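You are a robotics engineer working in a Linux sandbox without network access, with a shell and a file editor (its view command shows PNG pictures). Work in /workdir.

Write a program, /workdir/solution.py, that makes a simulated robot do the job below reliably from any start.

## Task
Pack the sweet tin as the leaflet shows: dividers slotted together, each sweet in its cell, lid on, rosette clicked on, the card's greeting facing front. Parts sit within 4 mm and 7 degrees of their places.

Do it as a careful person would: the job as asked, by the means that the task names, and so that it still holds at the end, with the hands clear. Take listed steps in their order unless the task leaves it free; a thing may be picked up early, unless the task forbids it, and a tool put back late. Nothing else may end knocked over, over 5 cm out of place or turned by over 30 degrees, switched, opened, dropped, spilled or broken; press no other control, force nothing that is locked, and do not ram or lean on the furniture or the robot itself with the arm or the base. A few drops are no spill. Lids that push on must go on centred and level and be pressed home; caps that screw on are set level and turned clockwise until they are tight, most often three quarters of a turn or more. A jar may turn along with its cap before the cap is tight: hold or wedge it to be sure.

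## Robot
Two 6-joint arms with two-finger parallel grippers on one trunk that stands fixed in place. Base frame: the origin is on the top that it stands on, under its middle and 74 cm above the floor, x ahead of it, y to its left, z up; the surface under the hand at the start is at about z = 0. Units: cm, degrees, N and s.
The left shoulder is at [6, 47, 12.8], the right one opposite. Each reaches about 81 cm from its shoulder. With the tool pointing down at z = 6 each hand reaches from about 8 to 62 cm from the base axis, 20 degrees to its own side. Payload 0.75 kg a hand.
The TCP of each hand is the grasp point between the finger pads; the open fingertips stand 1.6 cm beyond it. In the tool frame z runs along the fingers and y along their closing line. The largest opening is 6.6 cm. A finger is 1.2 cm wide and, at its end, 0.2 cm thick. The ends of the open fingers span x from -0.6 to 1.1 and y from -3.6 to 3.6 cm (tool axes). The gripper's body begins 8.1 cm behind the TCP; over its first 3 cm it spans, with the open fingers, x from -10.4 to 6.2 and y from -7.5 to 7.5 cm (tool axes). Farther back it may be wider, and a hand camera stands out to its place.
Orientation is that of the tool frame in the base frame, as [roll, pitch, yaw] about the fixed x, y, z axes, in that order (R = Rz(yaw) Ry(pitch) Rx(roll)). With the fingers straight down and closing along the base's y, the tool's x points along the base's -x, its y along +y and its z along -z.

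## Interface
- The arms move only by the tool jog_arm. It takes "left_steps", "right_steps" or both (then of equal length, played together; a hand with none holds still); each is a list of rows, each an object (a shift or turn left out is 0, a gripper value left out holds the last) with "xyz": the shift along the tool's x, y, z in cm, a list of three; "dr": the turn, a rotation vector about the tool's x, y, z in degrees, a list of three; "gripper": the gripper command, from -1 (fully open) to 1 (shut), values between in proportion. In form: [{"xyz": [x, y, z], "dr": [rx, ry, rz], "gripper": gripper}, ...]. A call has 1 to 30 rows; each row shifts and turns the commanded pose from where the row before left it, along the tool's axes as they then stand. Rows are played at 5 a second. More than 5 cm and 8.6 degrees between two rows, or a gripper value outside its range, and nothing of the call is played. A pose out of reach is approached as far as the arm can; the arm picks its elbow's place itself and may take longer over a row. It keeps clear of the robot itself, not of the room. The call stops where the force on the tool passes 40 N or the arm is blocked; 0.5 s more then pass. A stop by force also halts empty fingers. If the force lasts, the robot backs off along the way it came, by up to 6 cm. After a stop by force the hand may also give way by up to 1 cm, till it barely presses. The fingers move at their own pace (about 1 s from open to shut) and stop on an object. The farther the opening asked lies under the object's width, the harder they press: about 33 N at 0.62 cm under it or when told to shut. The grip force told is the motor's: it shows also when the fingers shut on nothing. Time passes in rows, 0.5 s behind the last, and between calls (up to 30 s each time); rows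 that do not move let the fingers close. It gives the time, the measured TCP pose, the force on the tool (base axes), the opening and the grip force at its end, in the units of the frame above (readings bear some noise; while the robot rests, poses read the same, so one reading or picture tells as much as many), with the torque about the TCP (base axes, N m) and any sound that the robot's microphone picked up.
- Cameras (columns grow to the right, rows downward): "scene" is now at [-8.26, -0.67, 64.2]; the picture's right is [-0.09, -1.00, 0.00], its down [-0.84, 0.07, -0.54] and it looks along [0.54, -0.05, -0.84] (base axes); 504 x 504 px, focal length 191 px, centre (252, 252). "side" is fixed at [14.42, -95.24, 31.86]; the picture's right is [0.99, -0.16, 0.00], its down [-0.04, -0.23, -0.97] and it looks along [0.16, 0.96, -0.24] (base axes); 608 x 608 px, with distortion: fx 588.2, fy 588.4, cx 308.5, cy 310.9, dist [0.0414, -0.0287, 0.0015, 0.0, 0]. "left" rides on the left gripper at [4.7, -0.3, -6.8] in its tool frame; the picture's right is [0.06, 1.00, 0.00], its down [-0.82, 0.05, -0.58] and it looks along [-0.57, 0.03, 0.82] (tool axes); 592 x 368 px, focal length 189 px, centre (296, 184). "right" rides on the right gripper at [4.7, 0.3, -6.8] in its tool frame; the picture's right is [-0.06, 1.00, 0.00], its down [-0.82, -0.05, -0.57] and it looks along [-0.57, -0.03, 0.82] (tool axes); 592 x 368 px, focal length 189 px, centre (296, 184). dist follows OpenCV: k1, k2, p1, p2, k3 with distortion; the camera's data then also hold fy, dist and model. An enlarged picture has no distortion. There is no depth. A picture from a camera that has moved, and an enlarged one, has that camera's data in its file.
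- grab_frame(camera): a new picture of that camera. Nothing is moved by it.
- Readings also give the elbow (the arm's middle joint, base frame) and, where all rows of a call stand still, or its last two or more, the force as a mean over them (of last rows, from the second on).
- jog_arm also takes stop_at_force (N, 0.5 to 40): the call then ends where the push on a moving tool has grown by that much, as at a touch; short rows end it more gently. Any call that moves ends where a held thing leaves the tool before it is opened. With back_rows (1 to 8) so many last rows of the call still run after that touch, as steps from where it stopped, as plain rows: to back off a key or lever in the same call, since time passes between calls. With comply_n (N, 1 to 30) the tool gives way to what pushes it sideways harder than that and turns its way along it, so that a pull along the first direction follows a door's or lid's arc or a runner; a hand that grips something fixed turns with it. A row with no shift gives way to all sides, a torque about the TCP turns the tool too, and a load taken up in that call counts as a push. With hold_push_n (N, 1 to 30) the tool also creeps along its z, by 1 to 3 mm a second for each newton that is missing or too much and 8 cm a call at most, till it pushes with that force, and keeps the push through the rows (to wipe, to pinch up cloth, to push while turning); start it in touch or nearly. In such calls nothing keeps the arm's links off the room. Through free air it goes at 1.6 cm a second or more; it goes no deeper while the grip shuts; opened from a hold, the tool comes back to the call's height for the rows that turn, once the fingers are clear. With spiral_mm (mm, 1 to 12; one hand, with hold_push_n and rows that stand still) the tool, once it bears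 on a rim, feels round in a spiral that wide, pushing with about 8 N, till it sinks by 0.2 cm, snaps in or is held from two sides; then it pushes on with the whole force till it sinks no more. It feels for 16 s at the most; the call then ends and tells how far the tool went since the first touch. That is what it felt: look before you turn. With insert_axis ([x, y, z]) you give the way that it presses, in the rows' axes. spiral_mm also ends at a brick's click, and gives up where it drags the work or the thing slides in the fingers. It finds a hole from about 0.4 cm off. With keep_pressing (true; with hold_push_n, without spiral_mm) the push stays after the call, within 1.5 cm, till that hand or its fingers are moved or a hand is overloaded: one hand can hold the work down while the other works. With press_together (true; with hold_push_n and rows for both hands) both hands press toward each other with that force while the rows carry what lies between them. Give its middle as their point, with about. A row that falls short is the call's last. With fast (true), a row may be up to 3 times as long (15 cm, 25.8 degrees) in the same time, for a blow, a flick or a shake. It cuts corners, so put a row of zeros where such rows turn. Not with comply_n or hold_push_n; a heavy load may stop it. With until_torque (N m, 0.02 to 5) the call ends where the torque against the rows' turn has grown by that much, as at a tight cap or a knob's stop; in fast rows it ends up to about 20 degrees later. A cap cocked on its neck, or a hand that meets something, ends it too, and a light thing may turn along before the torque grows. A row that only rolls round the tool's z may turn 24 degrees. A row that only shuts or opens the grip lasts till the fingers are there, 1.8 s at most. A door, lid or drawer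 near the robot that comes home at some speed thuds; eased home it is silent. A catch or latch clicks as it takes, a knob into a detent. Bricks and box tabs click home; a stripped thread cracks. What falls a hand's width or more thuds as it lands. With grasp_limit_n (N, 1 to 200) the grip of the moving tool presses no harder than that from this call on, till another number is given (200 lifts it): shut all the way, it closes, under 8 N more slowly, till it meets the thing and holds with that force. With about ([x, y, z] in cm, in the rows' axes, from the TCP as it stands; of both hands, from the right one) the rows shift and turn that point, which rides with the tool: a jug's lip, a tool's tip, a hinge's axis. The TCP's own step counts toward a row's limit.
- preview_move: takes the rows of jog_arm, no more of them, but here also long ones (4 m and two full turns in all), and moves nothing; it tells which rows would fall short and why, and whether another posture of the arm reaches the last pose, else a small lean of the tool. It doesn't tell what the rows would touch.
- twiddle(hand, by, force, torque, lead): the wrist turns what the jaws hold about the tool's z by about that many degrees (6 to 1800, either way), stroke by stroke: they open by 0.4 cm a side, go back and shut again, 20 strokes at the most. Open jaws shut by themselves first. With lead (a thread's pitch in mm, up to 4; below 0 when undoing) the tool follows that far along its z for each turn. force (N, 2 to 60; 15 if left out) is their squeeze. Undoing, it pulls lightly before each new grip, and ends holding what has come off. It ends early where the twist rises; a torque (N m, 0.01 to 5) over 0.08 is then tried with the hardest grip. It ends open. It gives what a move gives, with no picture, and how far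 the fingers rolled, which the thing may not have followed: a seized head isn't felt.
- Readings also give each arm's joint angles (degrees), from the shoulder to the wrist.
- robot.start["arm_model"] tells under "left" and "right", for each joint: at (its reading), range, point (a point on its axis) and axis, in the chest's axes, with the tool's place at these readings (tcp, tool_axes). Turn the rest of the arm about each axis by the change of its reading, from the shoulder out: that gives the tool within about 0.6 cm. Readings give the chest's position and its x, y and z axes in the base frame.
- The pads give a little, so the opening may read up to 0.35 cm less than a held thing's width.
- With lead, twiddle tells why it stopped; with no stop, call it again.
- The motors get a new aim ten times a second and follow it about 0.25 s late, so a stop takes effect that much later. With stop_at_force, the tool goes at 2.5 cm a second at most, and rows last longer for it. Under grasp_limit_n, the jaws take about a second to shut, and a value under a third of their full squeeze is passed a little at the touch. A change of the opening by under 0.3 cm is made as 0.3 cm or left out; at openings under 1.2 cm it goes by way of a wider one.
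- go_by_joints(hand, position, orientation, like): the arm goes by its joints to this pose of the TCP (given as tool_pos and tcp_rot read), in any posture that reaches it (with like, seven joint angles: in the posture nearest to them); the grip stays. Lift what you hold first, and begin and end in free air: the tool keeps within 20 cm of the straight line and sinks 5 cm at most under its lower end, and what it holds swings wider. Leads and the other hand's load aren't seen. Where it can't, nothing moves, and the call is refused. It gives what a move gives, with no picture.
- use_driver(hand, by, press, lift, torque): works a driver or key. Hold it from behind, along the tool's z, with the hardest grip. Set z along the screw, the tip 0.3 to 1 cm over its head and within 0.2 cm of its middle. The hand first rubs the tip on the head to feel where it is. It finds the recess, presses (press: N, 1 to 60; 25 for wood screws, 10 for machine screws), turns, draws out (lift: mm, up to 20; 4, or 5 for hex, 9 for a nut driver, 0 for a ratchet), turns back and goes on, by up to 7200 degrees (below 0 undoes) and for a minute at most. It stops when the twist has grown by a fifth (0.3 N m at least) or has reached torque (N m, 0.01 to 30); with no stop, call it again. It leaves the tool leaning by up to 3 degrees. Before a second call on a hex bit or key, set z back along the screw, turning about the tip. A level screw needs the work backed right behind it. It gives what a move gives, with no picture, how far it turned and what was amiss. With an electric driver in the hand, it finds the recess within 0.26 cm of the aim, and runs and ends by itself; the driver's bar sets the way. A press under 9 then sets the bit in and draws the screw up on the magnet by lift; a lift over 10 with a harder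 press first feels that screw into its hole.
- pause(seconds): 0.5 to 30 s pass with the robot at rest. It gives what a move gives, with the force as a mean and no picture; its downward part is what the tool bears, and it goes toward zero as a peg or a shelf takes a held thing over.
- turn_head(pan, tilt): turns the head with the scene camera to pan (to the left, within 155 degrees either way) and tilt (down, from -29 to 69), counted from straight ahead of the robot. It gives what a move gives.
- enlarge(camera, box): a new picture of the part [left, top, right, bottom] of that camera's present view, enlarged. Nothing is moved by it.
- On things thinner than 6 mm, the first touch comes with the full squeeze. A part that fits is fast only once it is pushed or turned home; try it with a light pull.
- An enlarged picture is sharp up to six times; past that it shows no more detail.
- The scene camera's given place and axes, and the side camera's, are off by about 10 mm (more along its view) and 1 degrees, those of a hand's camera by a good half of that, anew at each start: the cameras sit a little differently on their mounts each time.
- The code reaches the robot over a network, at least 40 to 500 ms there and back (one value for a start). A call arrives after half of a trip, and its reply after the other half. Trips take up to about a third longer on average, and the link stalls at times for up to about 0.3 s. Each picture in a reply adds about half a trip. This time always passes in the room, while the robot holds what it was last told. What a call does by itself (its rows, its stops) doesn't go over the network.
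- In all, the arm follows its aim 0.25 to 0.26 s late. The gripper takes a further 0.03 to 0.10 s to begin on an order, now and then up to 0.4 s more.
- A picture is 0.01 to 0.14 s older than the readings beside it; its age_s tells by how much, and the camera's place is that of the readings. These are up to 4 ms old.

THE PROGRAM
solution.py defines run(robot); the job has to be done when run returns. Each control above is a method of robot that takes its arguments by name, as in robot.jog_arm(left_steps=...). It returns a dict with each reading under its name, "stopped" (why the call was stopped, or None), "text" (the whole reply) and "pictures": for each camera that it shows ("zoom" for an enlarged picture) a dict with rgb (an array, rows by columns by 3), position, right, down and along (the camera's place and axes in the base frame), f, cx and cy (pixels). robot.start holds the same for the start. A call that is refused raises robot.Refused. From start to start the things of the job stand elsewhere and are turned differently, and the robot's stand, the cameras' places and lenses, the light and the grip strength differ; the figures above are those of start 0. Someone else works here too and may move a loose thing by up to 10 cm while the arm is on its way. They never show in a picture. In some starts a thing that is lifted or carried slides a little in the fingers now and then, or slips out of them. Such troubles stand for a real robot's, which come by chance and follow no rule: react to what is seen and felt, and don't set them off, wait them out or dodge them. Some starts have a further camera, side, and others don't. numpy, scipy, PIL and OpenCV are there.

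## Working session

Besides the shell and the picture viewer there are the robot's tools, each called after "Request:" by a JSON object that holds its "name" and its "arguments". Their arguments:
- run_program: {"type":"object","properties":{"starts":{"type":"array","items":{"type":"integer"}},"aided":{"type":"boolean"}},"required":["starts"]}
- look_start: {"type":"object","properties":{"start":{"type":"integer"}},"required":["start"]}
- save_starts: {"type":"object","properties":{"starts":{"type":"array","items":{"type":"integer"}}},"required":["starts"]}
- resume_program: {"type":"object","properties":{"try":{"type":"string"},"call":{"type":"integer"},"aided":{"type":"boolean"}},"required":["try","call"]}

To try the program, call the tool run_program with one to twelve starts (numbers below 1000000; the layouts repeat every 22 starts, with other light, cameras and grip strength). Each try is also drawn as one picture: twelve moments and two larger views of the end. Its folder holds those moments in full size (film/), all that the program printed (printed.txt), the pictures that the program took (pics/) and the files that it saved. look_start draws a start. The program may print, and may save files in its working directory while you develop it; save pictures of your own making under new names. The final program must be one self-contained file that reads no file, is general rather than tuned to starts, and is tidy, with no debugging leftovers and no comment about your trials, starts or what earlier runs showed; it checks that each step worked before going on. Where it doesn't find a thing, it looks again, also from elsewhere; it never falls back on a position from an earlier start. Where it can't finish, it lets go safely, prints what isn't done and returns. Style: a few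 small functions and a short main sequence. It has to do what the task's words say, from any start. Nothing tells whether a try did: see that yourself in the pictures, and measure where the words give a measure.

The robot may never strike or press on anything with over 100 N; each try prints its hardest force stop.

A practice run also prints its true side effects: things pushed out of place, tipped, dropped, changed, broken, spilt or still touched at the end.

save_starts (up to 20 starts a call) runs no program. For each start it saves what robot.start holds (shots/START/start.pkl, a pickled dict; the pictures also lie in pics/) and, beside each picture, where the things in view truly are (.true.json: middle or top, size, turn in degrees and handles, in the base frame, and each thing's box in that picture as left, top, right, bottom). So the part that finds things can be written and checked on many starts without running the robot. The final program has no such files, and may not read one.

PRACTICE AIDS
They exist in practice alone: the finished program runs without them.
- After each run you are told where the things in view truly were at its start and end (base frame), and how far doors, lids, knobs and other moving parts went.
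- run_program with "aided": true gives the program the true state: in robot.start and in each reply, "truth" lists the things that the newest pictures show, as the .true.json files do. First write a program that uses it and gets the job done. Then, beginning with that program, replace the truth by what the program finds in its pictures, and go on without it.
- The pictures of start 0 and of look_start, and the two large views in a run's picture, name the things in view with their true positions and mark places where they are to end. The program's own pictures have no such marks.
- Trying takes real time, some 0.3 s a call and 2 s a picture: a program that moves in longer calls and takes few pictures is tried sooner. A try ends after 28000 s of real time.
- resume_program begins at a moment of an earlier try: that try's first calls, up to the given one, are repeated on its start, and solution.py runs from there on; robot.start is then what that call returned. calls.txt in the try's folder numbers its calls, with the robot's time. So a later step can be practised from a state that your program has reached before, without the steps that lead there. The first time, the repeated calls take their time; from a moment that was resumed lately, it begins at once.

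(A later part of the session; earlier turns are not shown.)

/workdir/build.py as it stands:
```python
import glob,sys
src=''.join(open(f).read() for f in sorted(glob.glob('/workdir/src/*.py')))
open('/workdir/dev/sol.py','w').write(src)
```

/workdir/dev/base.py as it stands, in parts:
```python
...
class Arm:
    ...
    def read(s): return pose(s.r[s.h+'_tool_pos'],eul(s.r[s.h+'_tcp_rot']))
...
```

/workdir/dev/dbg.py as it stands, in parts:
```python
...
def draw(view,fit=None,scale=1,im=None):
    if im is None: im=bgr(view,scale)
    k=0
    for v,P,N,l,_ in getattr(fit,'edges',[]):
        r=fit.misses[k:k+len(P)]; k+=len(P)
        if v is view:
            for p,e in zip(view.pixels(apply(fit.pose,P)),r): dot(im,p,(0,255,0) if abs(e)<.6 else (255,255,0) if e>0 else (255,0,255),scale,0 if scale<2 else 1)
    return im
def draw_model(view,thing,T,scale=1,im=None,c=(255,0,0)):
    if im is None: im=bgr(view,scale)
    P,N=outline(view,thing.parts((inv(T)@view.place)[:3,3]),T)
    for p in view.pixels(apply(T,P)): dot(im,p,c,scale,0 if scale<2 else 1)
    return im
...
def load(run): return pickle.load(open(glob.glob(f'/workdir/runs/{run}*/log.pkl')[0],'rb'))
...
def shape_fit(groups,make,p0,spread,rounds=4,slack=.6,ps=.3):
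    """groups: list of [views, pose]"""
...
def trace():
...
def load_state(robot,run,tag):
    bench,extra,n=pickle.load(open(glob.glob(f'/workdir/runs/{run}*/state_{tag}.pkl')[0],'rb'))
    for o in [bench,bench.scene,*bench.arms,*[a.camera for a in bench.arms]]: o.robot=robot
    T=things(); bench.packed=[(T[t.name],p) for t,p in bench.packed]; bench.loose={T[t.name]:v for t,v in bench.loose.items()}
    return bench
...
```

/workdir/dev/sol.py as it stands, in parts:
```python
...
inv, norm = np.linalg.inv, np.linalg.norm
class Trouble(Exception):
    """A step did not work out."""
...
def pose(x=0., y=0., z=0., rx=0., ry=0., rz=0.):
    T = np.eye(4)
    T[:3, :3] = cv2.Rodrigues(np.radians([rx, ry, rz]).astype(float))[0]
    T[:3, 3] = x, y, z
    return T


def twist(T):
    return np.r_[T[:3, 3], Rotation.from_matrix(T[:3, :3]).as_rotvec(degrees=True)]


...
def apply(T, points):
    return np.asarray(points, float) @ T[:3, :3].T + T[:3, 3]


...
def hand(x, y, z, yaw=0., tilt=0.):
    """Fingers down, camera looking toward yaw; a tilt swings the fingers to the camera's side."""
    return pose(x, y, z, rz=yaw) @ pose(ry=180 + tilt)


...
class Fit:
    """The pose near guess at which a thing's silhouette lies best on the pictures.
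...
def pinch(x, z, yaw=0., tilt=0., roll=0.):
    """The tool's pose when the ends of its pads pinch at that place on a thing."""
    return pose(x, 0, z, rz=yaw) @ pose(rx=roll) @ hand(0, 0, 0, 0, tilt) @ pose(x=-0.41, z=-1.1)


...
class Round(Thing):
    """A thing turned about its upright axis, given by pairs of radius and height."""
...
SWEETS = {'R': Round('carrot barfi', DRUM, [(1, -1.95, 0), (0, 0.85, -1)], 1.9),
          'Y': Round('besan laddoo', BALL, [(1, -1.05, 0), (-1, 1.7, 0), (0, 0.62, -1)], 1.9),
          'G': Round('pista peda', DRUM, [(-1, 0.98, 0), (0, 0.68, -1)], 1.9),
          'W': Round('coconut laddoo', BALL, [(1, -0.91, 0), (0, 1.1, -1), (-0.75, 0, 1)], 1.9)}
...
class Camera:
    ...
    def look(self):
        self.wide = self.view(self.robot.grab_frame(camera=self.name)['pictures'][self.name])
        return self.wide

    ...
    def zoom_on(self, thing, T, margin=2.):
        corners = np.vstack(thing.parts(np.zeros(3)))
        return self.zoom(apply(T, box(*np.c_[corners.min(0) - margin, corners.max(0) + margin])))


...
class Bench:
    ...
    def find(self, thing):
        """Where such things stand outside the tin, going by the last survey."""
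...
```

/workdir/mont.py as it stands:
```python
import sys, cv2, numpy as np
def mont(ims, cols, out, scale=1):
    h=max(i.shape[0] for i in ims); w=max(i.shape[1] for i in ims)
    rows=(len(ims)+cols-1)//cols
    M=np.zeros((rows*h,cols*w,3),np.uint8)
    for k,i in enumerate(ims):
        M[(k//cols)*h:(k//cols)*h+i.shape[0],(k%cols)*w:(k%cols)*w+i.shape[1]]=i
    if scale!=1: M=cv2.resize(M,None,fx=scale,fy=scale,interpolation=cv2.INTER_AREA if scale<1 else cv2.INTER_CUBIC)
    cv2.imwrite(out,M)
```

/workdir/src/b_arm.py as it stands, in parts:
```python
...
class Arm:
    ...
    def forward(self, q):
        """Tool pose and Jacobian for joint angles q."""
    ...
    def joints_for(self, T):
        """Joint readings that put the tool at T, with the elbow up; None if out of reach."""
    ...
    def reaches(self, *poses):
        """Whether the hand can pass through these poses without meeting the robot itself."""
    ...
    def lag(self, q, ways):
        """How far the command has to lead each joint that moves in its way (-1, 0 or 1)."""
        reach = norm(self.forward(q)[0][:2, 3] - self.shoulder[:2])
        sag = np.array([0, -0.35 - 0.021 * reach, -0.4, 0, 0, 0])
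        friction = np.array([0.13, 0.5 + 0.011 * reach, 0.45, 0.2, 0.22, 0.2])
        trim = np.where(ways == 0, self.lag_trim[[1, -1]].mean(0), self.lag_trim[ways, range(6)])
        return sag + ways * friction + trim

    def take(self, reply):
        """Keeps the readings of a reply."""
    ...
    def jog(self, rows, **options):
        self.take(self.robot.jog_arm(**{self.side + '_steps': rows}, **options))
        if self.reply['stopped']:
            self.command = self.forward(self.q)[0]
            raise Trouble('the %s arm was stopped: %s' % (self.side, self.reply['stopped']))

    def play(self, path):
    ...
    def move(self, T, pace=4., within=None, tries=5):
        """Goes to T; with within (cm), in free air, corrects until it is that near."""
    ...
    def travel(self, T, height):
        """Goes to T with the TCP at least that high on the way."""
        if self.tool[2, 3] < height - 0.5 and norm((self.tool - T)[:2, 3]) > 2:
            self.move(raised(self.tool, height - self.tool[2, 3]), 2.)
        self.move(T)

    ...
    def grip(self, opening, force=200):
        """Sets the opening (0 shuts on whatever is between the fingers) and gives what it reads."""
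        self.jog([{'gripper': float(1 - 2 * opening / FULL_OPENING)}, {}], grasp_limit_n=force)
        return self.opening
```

```bash
cd /workdir; wc -l runs/019_start1/calls.txt; tail -14 runs/019_start1/calls.txt | cut -c1-200; sed -n 343,348p runs/019_start1/calls.txt | cut -c1-200; echo; head -5 runs/020_start1/calls.txt | cut -c1-200; sed -n 343,356p runs/020_start1/calls.txt | cut -c1-200; python - <<'E'
import pickle,collections
log=pickle.load(open('/workdir/runs/019_start1/log.pkl','rb'))
print(len(log),collections.Counter(k for k,*_ in log))
print(log[-1][2]['time'],log[-1][2].get('left_tool_pos'))
log=pickle.load(open('/workdir/runs/020_start1/log.pkl','rb'))
for l in log[:8]: print(l[0],l[2]['time'],l[2].get('left_tool_pos'),l[2].get('left_tcp_rot'))
E
```

```text
345 runs/019_start1/calls.txt
332 512.3 s enlarge
333 514.2 s jog_arm
334 517.1 s jog_arm
335 519.2 s jog_arm
336 524.3 s jog_arm
337 524.7 s grab_frame
338 528.9 s jog_arm
339 529.2 s grab_frame
340 529.8 s enlarge
341 530.3 s enlarge
342 531.0 s enlarge
343 531.5 s enlarge
344 532.1 s enlarge
345 532.6 s enlarge
343 531.5 s enlarge
344 532.1 s enlarge
345 532.6 s enlarge

1 1.3 s turn_head
2 4.6 s jog_arm
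3 7.5 s jog_arm
4 7.8 s grab_frame
5 8.9 s enlarge
343 531.5 s enlarge
344 532.1 s enlarge
345 532.6 s enlarge
346 534.7 s jog_arm
347 537.4 s jog_arm
348 537.7 s grab_frame
349 538.3 s enlarge
350 543.4 s jog_arm
351 543.7 s grab_frame
352 544.3 s enlarge
353 551.4 s jog_arm
354 552.5 s jog_arm
355 552.8 s grab_frame
356 553.4 s enlarge
346 Counter({'jog_arm': 155, 'enlarge': 98, 'grab_frame': 66, 'preview_move': 25, 'start': 1, 'turn_head': 1})Traceback (most recent call last):
  File "<stdin>", line 4, in <module>
KeyError: 'time'
```

View /workdir/runs/020_start1/film.png

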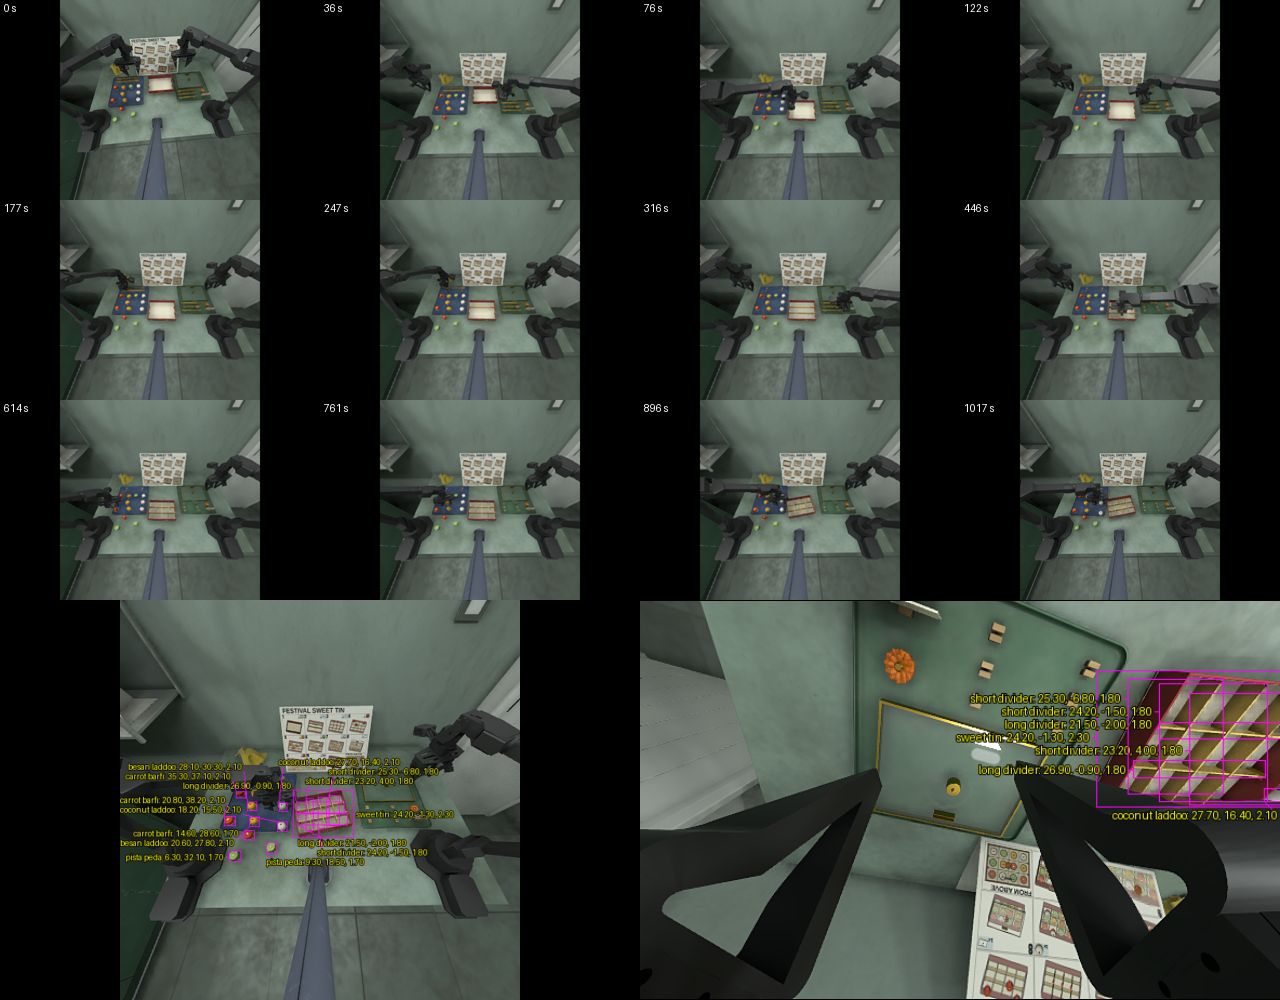

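```bash
cd /workdir && cat > /tmp/a.py <<'E'
import sys; sys.path.insert(0,'/workdir/dev')
from dbg import *
log=load('020')
for i,(k,a,r,_) in enumerate(log):
    if k=='jog_arm':
        extra=[l for l in r['text'].split('\n') if not l.startswith(('left','right','time','chest','head'))]
        if i<22 or any('short' in l or 'reach' in l for l in extra):
            print(i,len(a['left_steps']),r['time'],r['left_tool_pos'],r['left_tcp_rot'],r['left_ft_force'],r['stopped'],extra)
print(log[1][2].keys())
E
python /tmp/a.py
```

```text
1 2 534.7 [28.92, 35.65, 22.13] [175.7, 2.8, 161.3] [-0.4, -0.4, -0.6] None []
2 9 537.4 [22.8, 36.22, 8.52] [177.8, 3.5, 179.6] [1.1, -2.4, -0.9] None []
5 20 543.4 [22.84, 39.54, 6.61] [176.1, -3.0, 89.3] [-0.4, 2.3, -2.1] None []
8 30 551.4 [21.28, 32.51, 6.9] [-177.8, -7.1, -110.5] [-4.5, 4.5, 0.6] None []
9 1 552.5 [21.34, 32.62, 6.9] [-177.6, -6.6, -110.6] [1.6, -1.1, -0.7] None []
12 16 556.2 [18.07, 35.8, 6.28] [175.1, -10.4, -161.1] [-0.2, -1.3, 1.9] None []
15 2 559.1 [17.98, 35.88, 6.16] [174.7, -10.6, -161.0] [-0.3, 0.9, 1.7] None []
16 9 561.8 [23.94, 37.71, 7.76] [175.3, 8.9, -162.9] [2.7, -3.2, 0.9] None []
17 23 567.4 [24.46, 37.86, 5.1] [175.6, 8.3, -163.0] [2.0, -1.1, -1.3] None []
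18 5 569.3 [24.53, 37.9, 5.1] [175.5, 8.2, -163.0] [1.7, -1.3, -3.8] None []
19 5 571.3 [24.59, 37.87, 5.1] [175.8, 8.3, -162.8] [4.1, -1.4, -3.2] None []
20 5 573.2 [24.64, 37.87, 5.09] [176.0, 8.2, -162.7] [3.4, -1.8, -3.5] None []
21 5 575.2 [24.64, 37.87, 5.05] [175.8, 8.4, -163.0] [3.0, -2.1, -3.2] None []
dict_keys(['stopped', 'text', 'time', 'left_tool_pos', 'left_tcp_rot', 'left_ft_force', 'left_mean force', 'left_moment', 'left_grip_width', 'left_finger_force', 'left_joint angles', 'left_elbow', 'right_tool_pos', 'right_tcp_rot', 'right_ft_force', 'right_mean force', 'right_moment', 'right_grip_width', 'right_finger_force', 'right_joint angles', 'right_elbow', "left joints allow a turn about the tool's z of", 'chest position', 'chest axes', 'head pan, tilt', 'pictures'])
```

```bash
cd /workdir && cat > /tmp/a.py <<'E'
import sys; sys.path.insert(0,'/workdir/dev')
from dbg import *
log=load('020')
for i in (8,12): print(i,log[i][2]['text'],'\n')
import collections
c=collections.Counter()
for i,(k,a,r,_) in enumerate(log):
    if k=='jog_arm':
        for l in r['text'].split('\n'): c[l[:22]]+=1
print([x for x in c.items() if not x[0].startswith(('time','left_','right_'))][:30])
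E
python /tmp/a.py
```

```text
8 time: 551.4
left_tool_pos: [21.28, 32.51, 6.9]
left_tcp_rot: [-177.8, -7.1, -110.5]
left_ft_force: [-4.5, 4.5, 0.6]
left_mean force: [-3.84, 3.99, -0.11]
left_moment: [0.1, 0.06, -0.07]
left_grip_width: 6.59
left_finger_force: 0.0
left_joint angles: [37.7, -22.2, 0.0, 144.7, 7.6, 53.5, 103.0]
left_elbow: [1.4, 50.6, 42.8]
right_tool_pos: [27.98, -35.9, 21.95]
right_tcp_rot: [178.2, 2.9, -160.4]
right_ft_force: [-0.1, 0.3, -0.4]
right_mean force: [0.79, 0.29, 0.06]
right_moment: [0.0, -0.01, 0.01]
right_grip_width: 6.55
right_finger_force: 0.1
right_joint angles: [25.6, -23.4, 0.0, 115.0, 1.5, 85.4, 5.8]
right_elbow: [0.2, -49.79, 42.71]
left joints allow a turn about the tool's z of: [280.0, -70.0]
chest position: [-0.01, 0.0, 12.79]
chest axes: [[1.0, 0.0, 0.0], [0.0, 1.0, 0.0], [0.0, 0.0, 1.0]]
head pan, tilt: [0.0, 58.0] 

12 time: 556.2
left_tool_pos: [18.07, 35.8, 6.28]
left_tcp_rot: [175.1, -10.4, -161.1]
left_ft_force: [-0.2, -1.3, 1.9]
left_moment: [-0.1, -0.19, 0.03]
left_grip_width: 6.59
left_finger_force: 0.1
left_joint angles: [36.0, -20.2, 0.0, 145.1, 6.3, 65.3, 51.3]
left_elbow: [2.1, 49.8, 42.97]
left hand out of reach, approached as far as the arm can: row 9 (row 9: the arm would meet the robot's body; short by 0.4 cm and 5.0 degrees)
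right_tool_pos: [27.98, -35.91, 21.96]
right_tcp_rot: [178.2, 2.9, -160.5]
right_ft_force: [0.0, -0.2, 0.2]
right_moment: [-0.01, -0.02, 0.0]
right_grip_width: 6.55
right_finger_force: 0.0
right_joint angles: [25.6, -23.4, 0.0, 115.0, 1.5, 85.4, 5.8]
right_elbow: [0.2, -49.79, 42.71]
left joints allow a turn about the tool's z of: [120.0, 0.0]
chest position: [-0.01, 0.0, 12.79]
chest axes: [[1.0, 0.0, 0.0], [0.0, 1.0, 0.0], [0.0, 0.0, 1.0]]
head pan, tilt: [0.0, 58.0] 

[('left joints allow a tu', 174), ('chest position: [-0.01', 174), ('chest axes: [[1.0, 0.0', 174), ('head pan, tilt: [0.0, ', 174), ('left hand out of reach', 1)]
```

```bash
cd /workdir
python - <<'E'
import re
p='/workdir/src/b_arm.py'; s=open(p).read()
s=s.replace('''        if self.reply['stopped']:
            self.command = self.forward(self.q)[0]
            raise Trouble('the %s arm was stopped: %s' % (self.side, self.reply['stopped']))
''','''        if self.reply['stopped'] or 'out of reach' in self.reply['text']:
            self.command = None
            raise Trouble('the %s arm fell short: %s' % (self.side, self.reply['stopped'] or 'out of reach'))

    def anchor(self):
        """Makes the commanded pose known, by commanding the pose at which the hand rests."""
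        T = self.forward(self.q + self.lag(self.q, np.zeros(6, int)))[0]
        angles = Rotation.from_matrix(T[:3, :3]).as_euler('xyz', degrees=True)
        self.take(self.robot.go_by_joints(hand=self.side, position=T[:3, 3].tolist(), orientation=angles.tolist(),
                                          like=list(self.reply[self.side + '_joint angles'])))
        self.command = T
''')
open(p,'w').write(s)
E
cat > dev/exp.py <<'E'
from dbg import *
def main(robot):
    trace()
    b=load_state(robot,'019_start1','divided')
    arm=b.arms[0]
    print('trim',arm.lag_trim)
    arm.anchor(); print(arm.reply['text'][:400]); print(twist(inv(arm.command)@arm.forward(arm.q)[0]))
    arm.lag_trim*=0
    shots={}
    for key,idx in (('R',0),('Y',1),('W',1)):
        th=SWEETS[key]; T=b.find(th)[idx]
        arm.grip(6.6)
        V=[]
        for yaw,d,z,tilt in ((0,0,8,0),(-90,-2,7,0),(50,-3,7,10),(-30,-5,7,20)):
            G=T@pose(rz=yaw)@hand(d,0,z,0,tilt)
            if not arm.reaches(G): continue
            arm.travel(G,7); print('miss',arm.joints_for(G)-arm.q); arm.camera.look(); V.append(arm.camera.zoom_on(th,T,1.))
        shots[key]=(V,T)
        f=Fit(V,th,T,(1,1,.5,0,0,0),1.2); print(key,'multi',twist(f.pose),f.quality)
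        if key=='W': break
        T=f.pose.copy(); T[2,3]=.4
        arm.grip(5)
        arm.move(T@hand(0,0,7,-30)); 
        for tip in (2.9,2.5,2.1,1.7,1.3,0.9):
            G=T@pinch(0,tip+.5,-30)
            arm.move(G,1.,.1)
            w=arm.grip(0,3)
            print(key,'tip',apply(arm.tool,[0.41,0,1.6]).round(2),'w',w,arm.reply['left_finger_force'],arm.reply['time'])
            arm.camera.look()
            arm.grip(4.6)
        arm.move(T@hand(0,0,8,-30))
    print('trim',arm.lag_trim)
    pickle.dump(shots,open('shots.pkl','wb'))
E
python build.py
```

```text
(no output)
```

Request:
{"name": "resume_program", "arguments": {"try": "019_start1", "call": 345}}

```text
start 1: the program ran to its end; ended at 711 s after 109 calls; force stops 0; side effects: none; picture: runs/021_start1/film.png
truly, at the start (base frame, cm): sweet tin middle [36.3, -5.4, 2.3], turned -90.0 degrees; long divider middle [42.8, 25.5, 1.6], turned -90.0 degrees; long divider middle [46.3, 25.5, 1.6], turned -90.0 degrees; short divider middle [20.3, -28.0, 1.6], turned -90.0 degrees; short divider middle [23.7, -28.0, 1.6], turned -90.0 degrees; short divider middle [27.1, -28.0, 1.6], turned -90.0 degrees; carrot barfi middle [14.6, 28.6, 1.7], turned 41.0 degrees; pista peda middle [9.3, 18.5, 1.7], turned 176.0 degrees; coconut laddoo middle [21.8, 15.0, 2.1], turned 98.0 degrees; carrot barfi middle [22.9, 36.4, 2.1], turned -42.0 degrees; besan laddoo middle [22.4, 26.5, 2.1], turned 116.0 degrees; carrot barfi middle [35.8, 36.0, 2.1], turned 51.0 degrees; besan laddoo middle [28.8, 29.0, 2.1], turned 145.0 degrees; pista peda middle [6.3, 32.1, 1.7], turned -78.0 degrees; coconut laddoo middle [28.8, 15.0, 2.1], turned 4.0 degrees; besan laddoo middle [35.8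, 29.0, 2.1], turned 98.0 degrees
truly, at the end (base frame, cm): sweet tin middle [20.6, -2.2, 2.3], turned -91.0 degrees; long divider middle [23.3, -2.3, 1.8], turned -91.0 degrees; long divider middle [17.8, -2.2, 1.8], turned -91.0 degrees; short divider middle [20.7, 3.2, 1.8], turned 179.0 degrees; short divider middle [20.6, -2.3, 1.8], turned 179.0 degrees; short divider middle [20.5, -7.7, 1.8], turned 179.0 degrees; carrot barfi middle [14.6, 28.6, 1.7], turned 41.0 degrees; pista peda middle [9.3, 18.5, 1.7], turned 176.0 degrees; coconut laddoo middle [21.8, 15.0, 2.1], turned 98.0 degrees; carrot barfi middle [22.9, 36.4, 2.1], turned -42.0 degrees; besan laddoo middle [22.4, 26.5, 2.1], turned 116.0 degrees; carrot barfi middle [35.9, 36.0, 2.1], turned 50.0 degrees; besan laddoo middle [28.9, 29.1, 2.1], turned 145.0 degrees; pista peda middle [6.3, 32.1, 1.7], turned -78.0 degrees; coconut laddoo middle [28.8, 15.0, 2.1], turned 4.0 degrees; besan laddoo middle [35.8, 29.0, 2.1], turned 98.0 degrees
trim [[ 0.07  0.   -0.11  0.02 -0.02  0.03]
 [-0.05 -0.26  0.13  0.44  0.11  0.11]
 [-0.14 -0.55  0.07 -0.26  0.02 -0.24]]
time: 533.9
left_tool_pos: [28.92, 35.65, 22.14]
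left_tcp_rot: [175.7, 2.8, 161.3]
left_ft_force: [1.1, -2.0, -1.5]
left_moment: [-0.11, -0.11, 0.01]
left_grip_width: 6.59
left_finger_force: 0.0
left_joint angles: [30.1, -20.9, 0.0, 112.6, -4.8, 86.4, 11.7]
left_elbow: [1.61, 49.62, 42.99]
right_tool_pos: [27.97, -35.88, 21.89]
right_tcp_rot: [178.2, 2.8, -160.4]
right_ft_force: [-0.3, -0.2, -0.1]
[-0.05 -0.1   0.55 -0.19  1.26  0.15]
miss [-0.2  -0.01 -0.01 -0.03  0.02 -0.24]
miss [-0.01  0.29 -0.23  0.29  0.09 -0.11]
miss [ 0.08  0.17  0.16 -0.1   0.01  0.07]
miss [-0.    0.36  0.16  0.02  0.14 -0.11]
R multi [35.22 36.67  0.22  0.   -0.    0.  ] 0.6995412844036697
R tip [35.2  36.69  3.3 ] w 3.33 3.2 574.2
R tip [35.24 36.63  2.89] w 3.44 3.2 580.2
R tip [35.18 36.75  2.49] w 3.51 4.3 586.4
R tip [35.2  36.79  2.13] w 3.59 5.6 592.5
R tip [35.32 36.6   1.75] w 3.66 1.8 598.3
R tip [35.29 36.65  1.33] w 3.66 2.5 606.3
miss [-0.02  0.26 -0.18 -0.05  0.11 -0.27]
miss [ 0.06  0.19 -0.03  0.13  0.12 -0.12]
miss [-0.04 -0.05  0.11 -0.01 -0.05  0.32]
miss [-0.04 -0.08  0.1   0.02  0.24 -0.07]
Y multi [28.27 29.62  0.39  0.   -0.    0.  ] 0.7304964539007093
Y tip [28.26 29.63  3.32] w 2.55 3.0 647.6
Y tip [28.3  29.61  2.96] w 3.29 3.5 654.5
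Y tip [28.27 29.65  2.52] w 3.44 4.3 660.6
Y tip [28.27 29.65  2.11] w 3.63 3.1 667.1
Y tip [28.31 29.62  1.71] w 3.7 2.3 673.0
Y tip [28.31 29.65  1.31] w 3.66 3.7 679.5
miss [-0.08 -0.11 -0.04 -0.01  0.1  -0.08]
miss [ 0.09  0.08 -0.17  0.08  0.32  0.19]
miss [-0.02  0.07 -0.16  0.21  0.04  0.25]
miss [ 0.16 -0.02 -0.02 -0.04  0.17  0.27]
W multi [28.37 15.62  0.35  0.   -0.    0.  ] 0.5652173913043478
trim [[ 0.06  0.    0.01  0.1  -0.   -0.06]
 [-0.02  0.31  0.    0.01 -0.07 -0.16]
 [-0.07 -0.02 -0.   -0.02 -0.03 -0.18]]
```

```bash
cd /workdir && cat > /tmp/a.py <<'E'
import sys; sys.path.insert(0,'/workdir/dev')
from dbg import *
S=pickle.load(open('/workdir/runs/021_start1/shots.pkl','rb'))
ims=[]
for k,(V,T) in S.items():
    th=SWEETS[k]; f=Fit(V,th,T,(1,1,.5,0,0,0),1.2)
    for v in V:
        im=draw_model(v,th,f.pose); im=draw(v,f,1,im); ims.append(im[:,100:492])
mont(ims,4,'/workdir/v/a.png')
E
python /tmp/a.py
```

```text
(no output)
```

View /workdir/v/a.png

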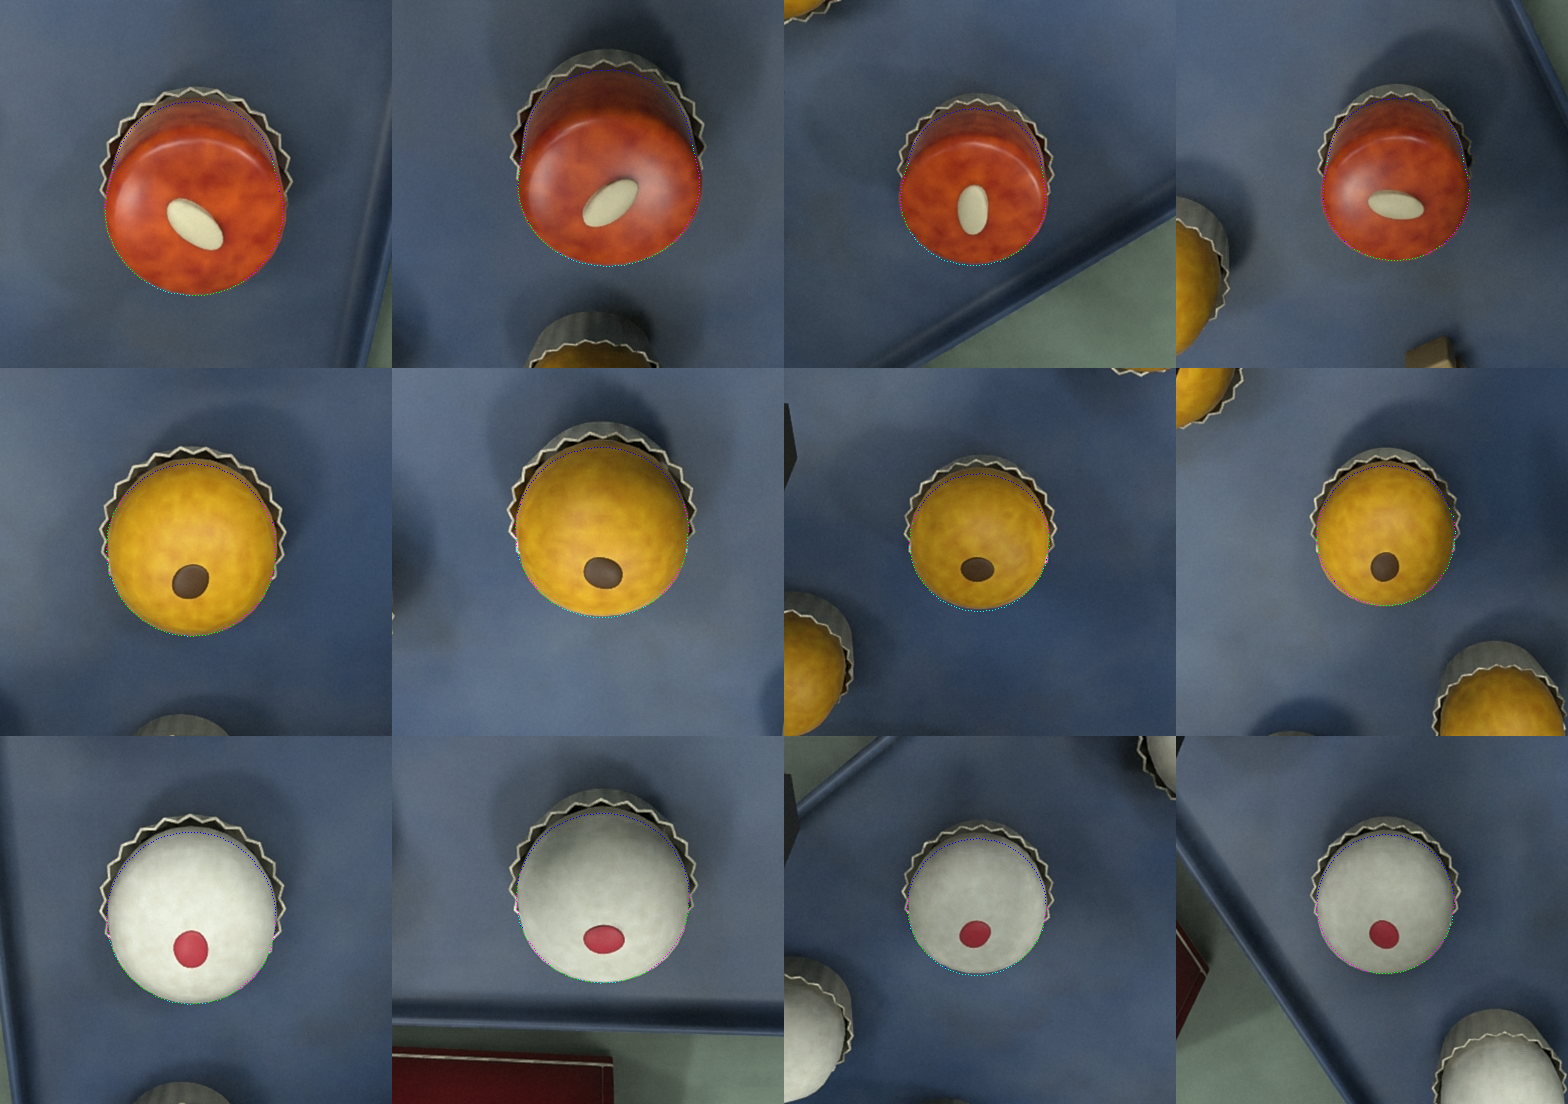

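```bash
cd /workdir && cat > /tmp/a.py <<'E'
import sys; sys.path.insert(0,'/workdir/dev')
from dbg import *
S=pickle.load(open('/workdir/runs/021_start1/shots.pkl','rb'))
def ball(key):
    def make(r,zc,h): return Round('b',[(r*np.cos(a),zc+h*np.sin(a)) for a in np.radians(np.arange(-20,90,10))],SWEETS[key].mixes,1.55)
    return make
def drum(r,zs,rt,zt): return Round('d',[(r,1.2),(r,zs),(r-(r-rt)*.3,zs+(zt-zs)*.7),(rt,zt)],SWEETS['R'].mixes,1.6)
def start(k):
    V,T=S[k]; T=Fit(V,SWEETS[k],T,(1,1,.5,0,0,0),1.2).pose.copy(); T[2,3]=.4; return [[V,T]]
ims=[]
for k,mk,p in (('Y',ball('Y'),(1.72,1.8,1.6)),('W',ball('W'),(1.72,1.8,1.6)),('R',drum,(1.65,2.85,1.4,3.2))):
    th,Ts=shape_fit(start(k),mk,p,(1,1,0,0,0,0),slack=.4)
    for v in S[k][0]:
        f=Fit([v],th,Ts[0],(1,1,.3,0,0,0),.5); print('  ',k,twist(inv(Ts[0])@f.pose)[:3],f.quality,f.doubt[:3])
E
python /tmp/a.py
```

```text
shape [1.751, 1.891, 1.661] 428 0.81 0.66
   Y [-0.04  0.01  0.06] 0.7771428571428571 [0.01 0.   0.02]
   Y [-0.    0.05  0.06] 0.7175572519083969 [0.   0.02 0.03]
   Y [-0.04 -0.04  0.01] 0.9043478260869565 [0.01 0.01 0.03]
   Y [ 0.01 -0.04  0.01] 0.8828828828828829 [0.02 0.01 0.03]
shape [1.861, 1.41, 2.202] 373 0.76 0.78
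   W [ 0.    0.02 -0.01] 0.7358490566037735 [0.03 0.   0.05]
   W [0.   0.16 0.2 ] 0.7403846153846154 [0.   0.03 0.04]
   W [-0.09 -0.08  0.12] 0.7976190476190477 [0.03 0.03 0.06]
   W [-0.07  0.03  0.15] 0.8214285714285714 [0.04 0.02 0.06]
shape [1.687, 2.915, 1.317, 3.228] 439 0.89 0.64
   R [-0.04  0.01  0.04] 0.936 [0.01 0.   0.02]
   R [ 0.02 -0.04 -0.05] 0.9090909090909091 [0.   0.02 0.02]
   R [-0.05 -0.04  0.03] 0.9591836734693877 [0.01 0.02 0.03]
   R [ 0.05 -0.04 -0.05] 0.9285714285714286 [0.02 0.01 0.03]
```

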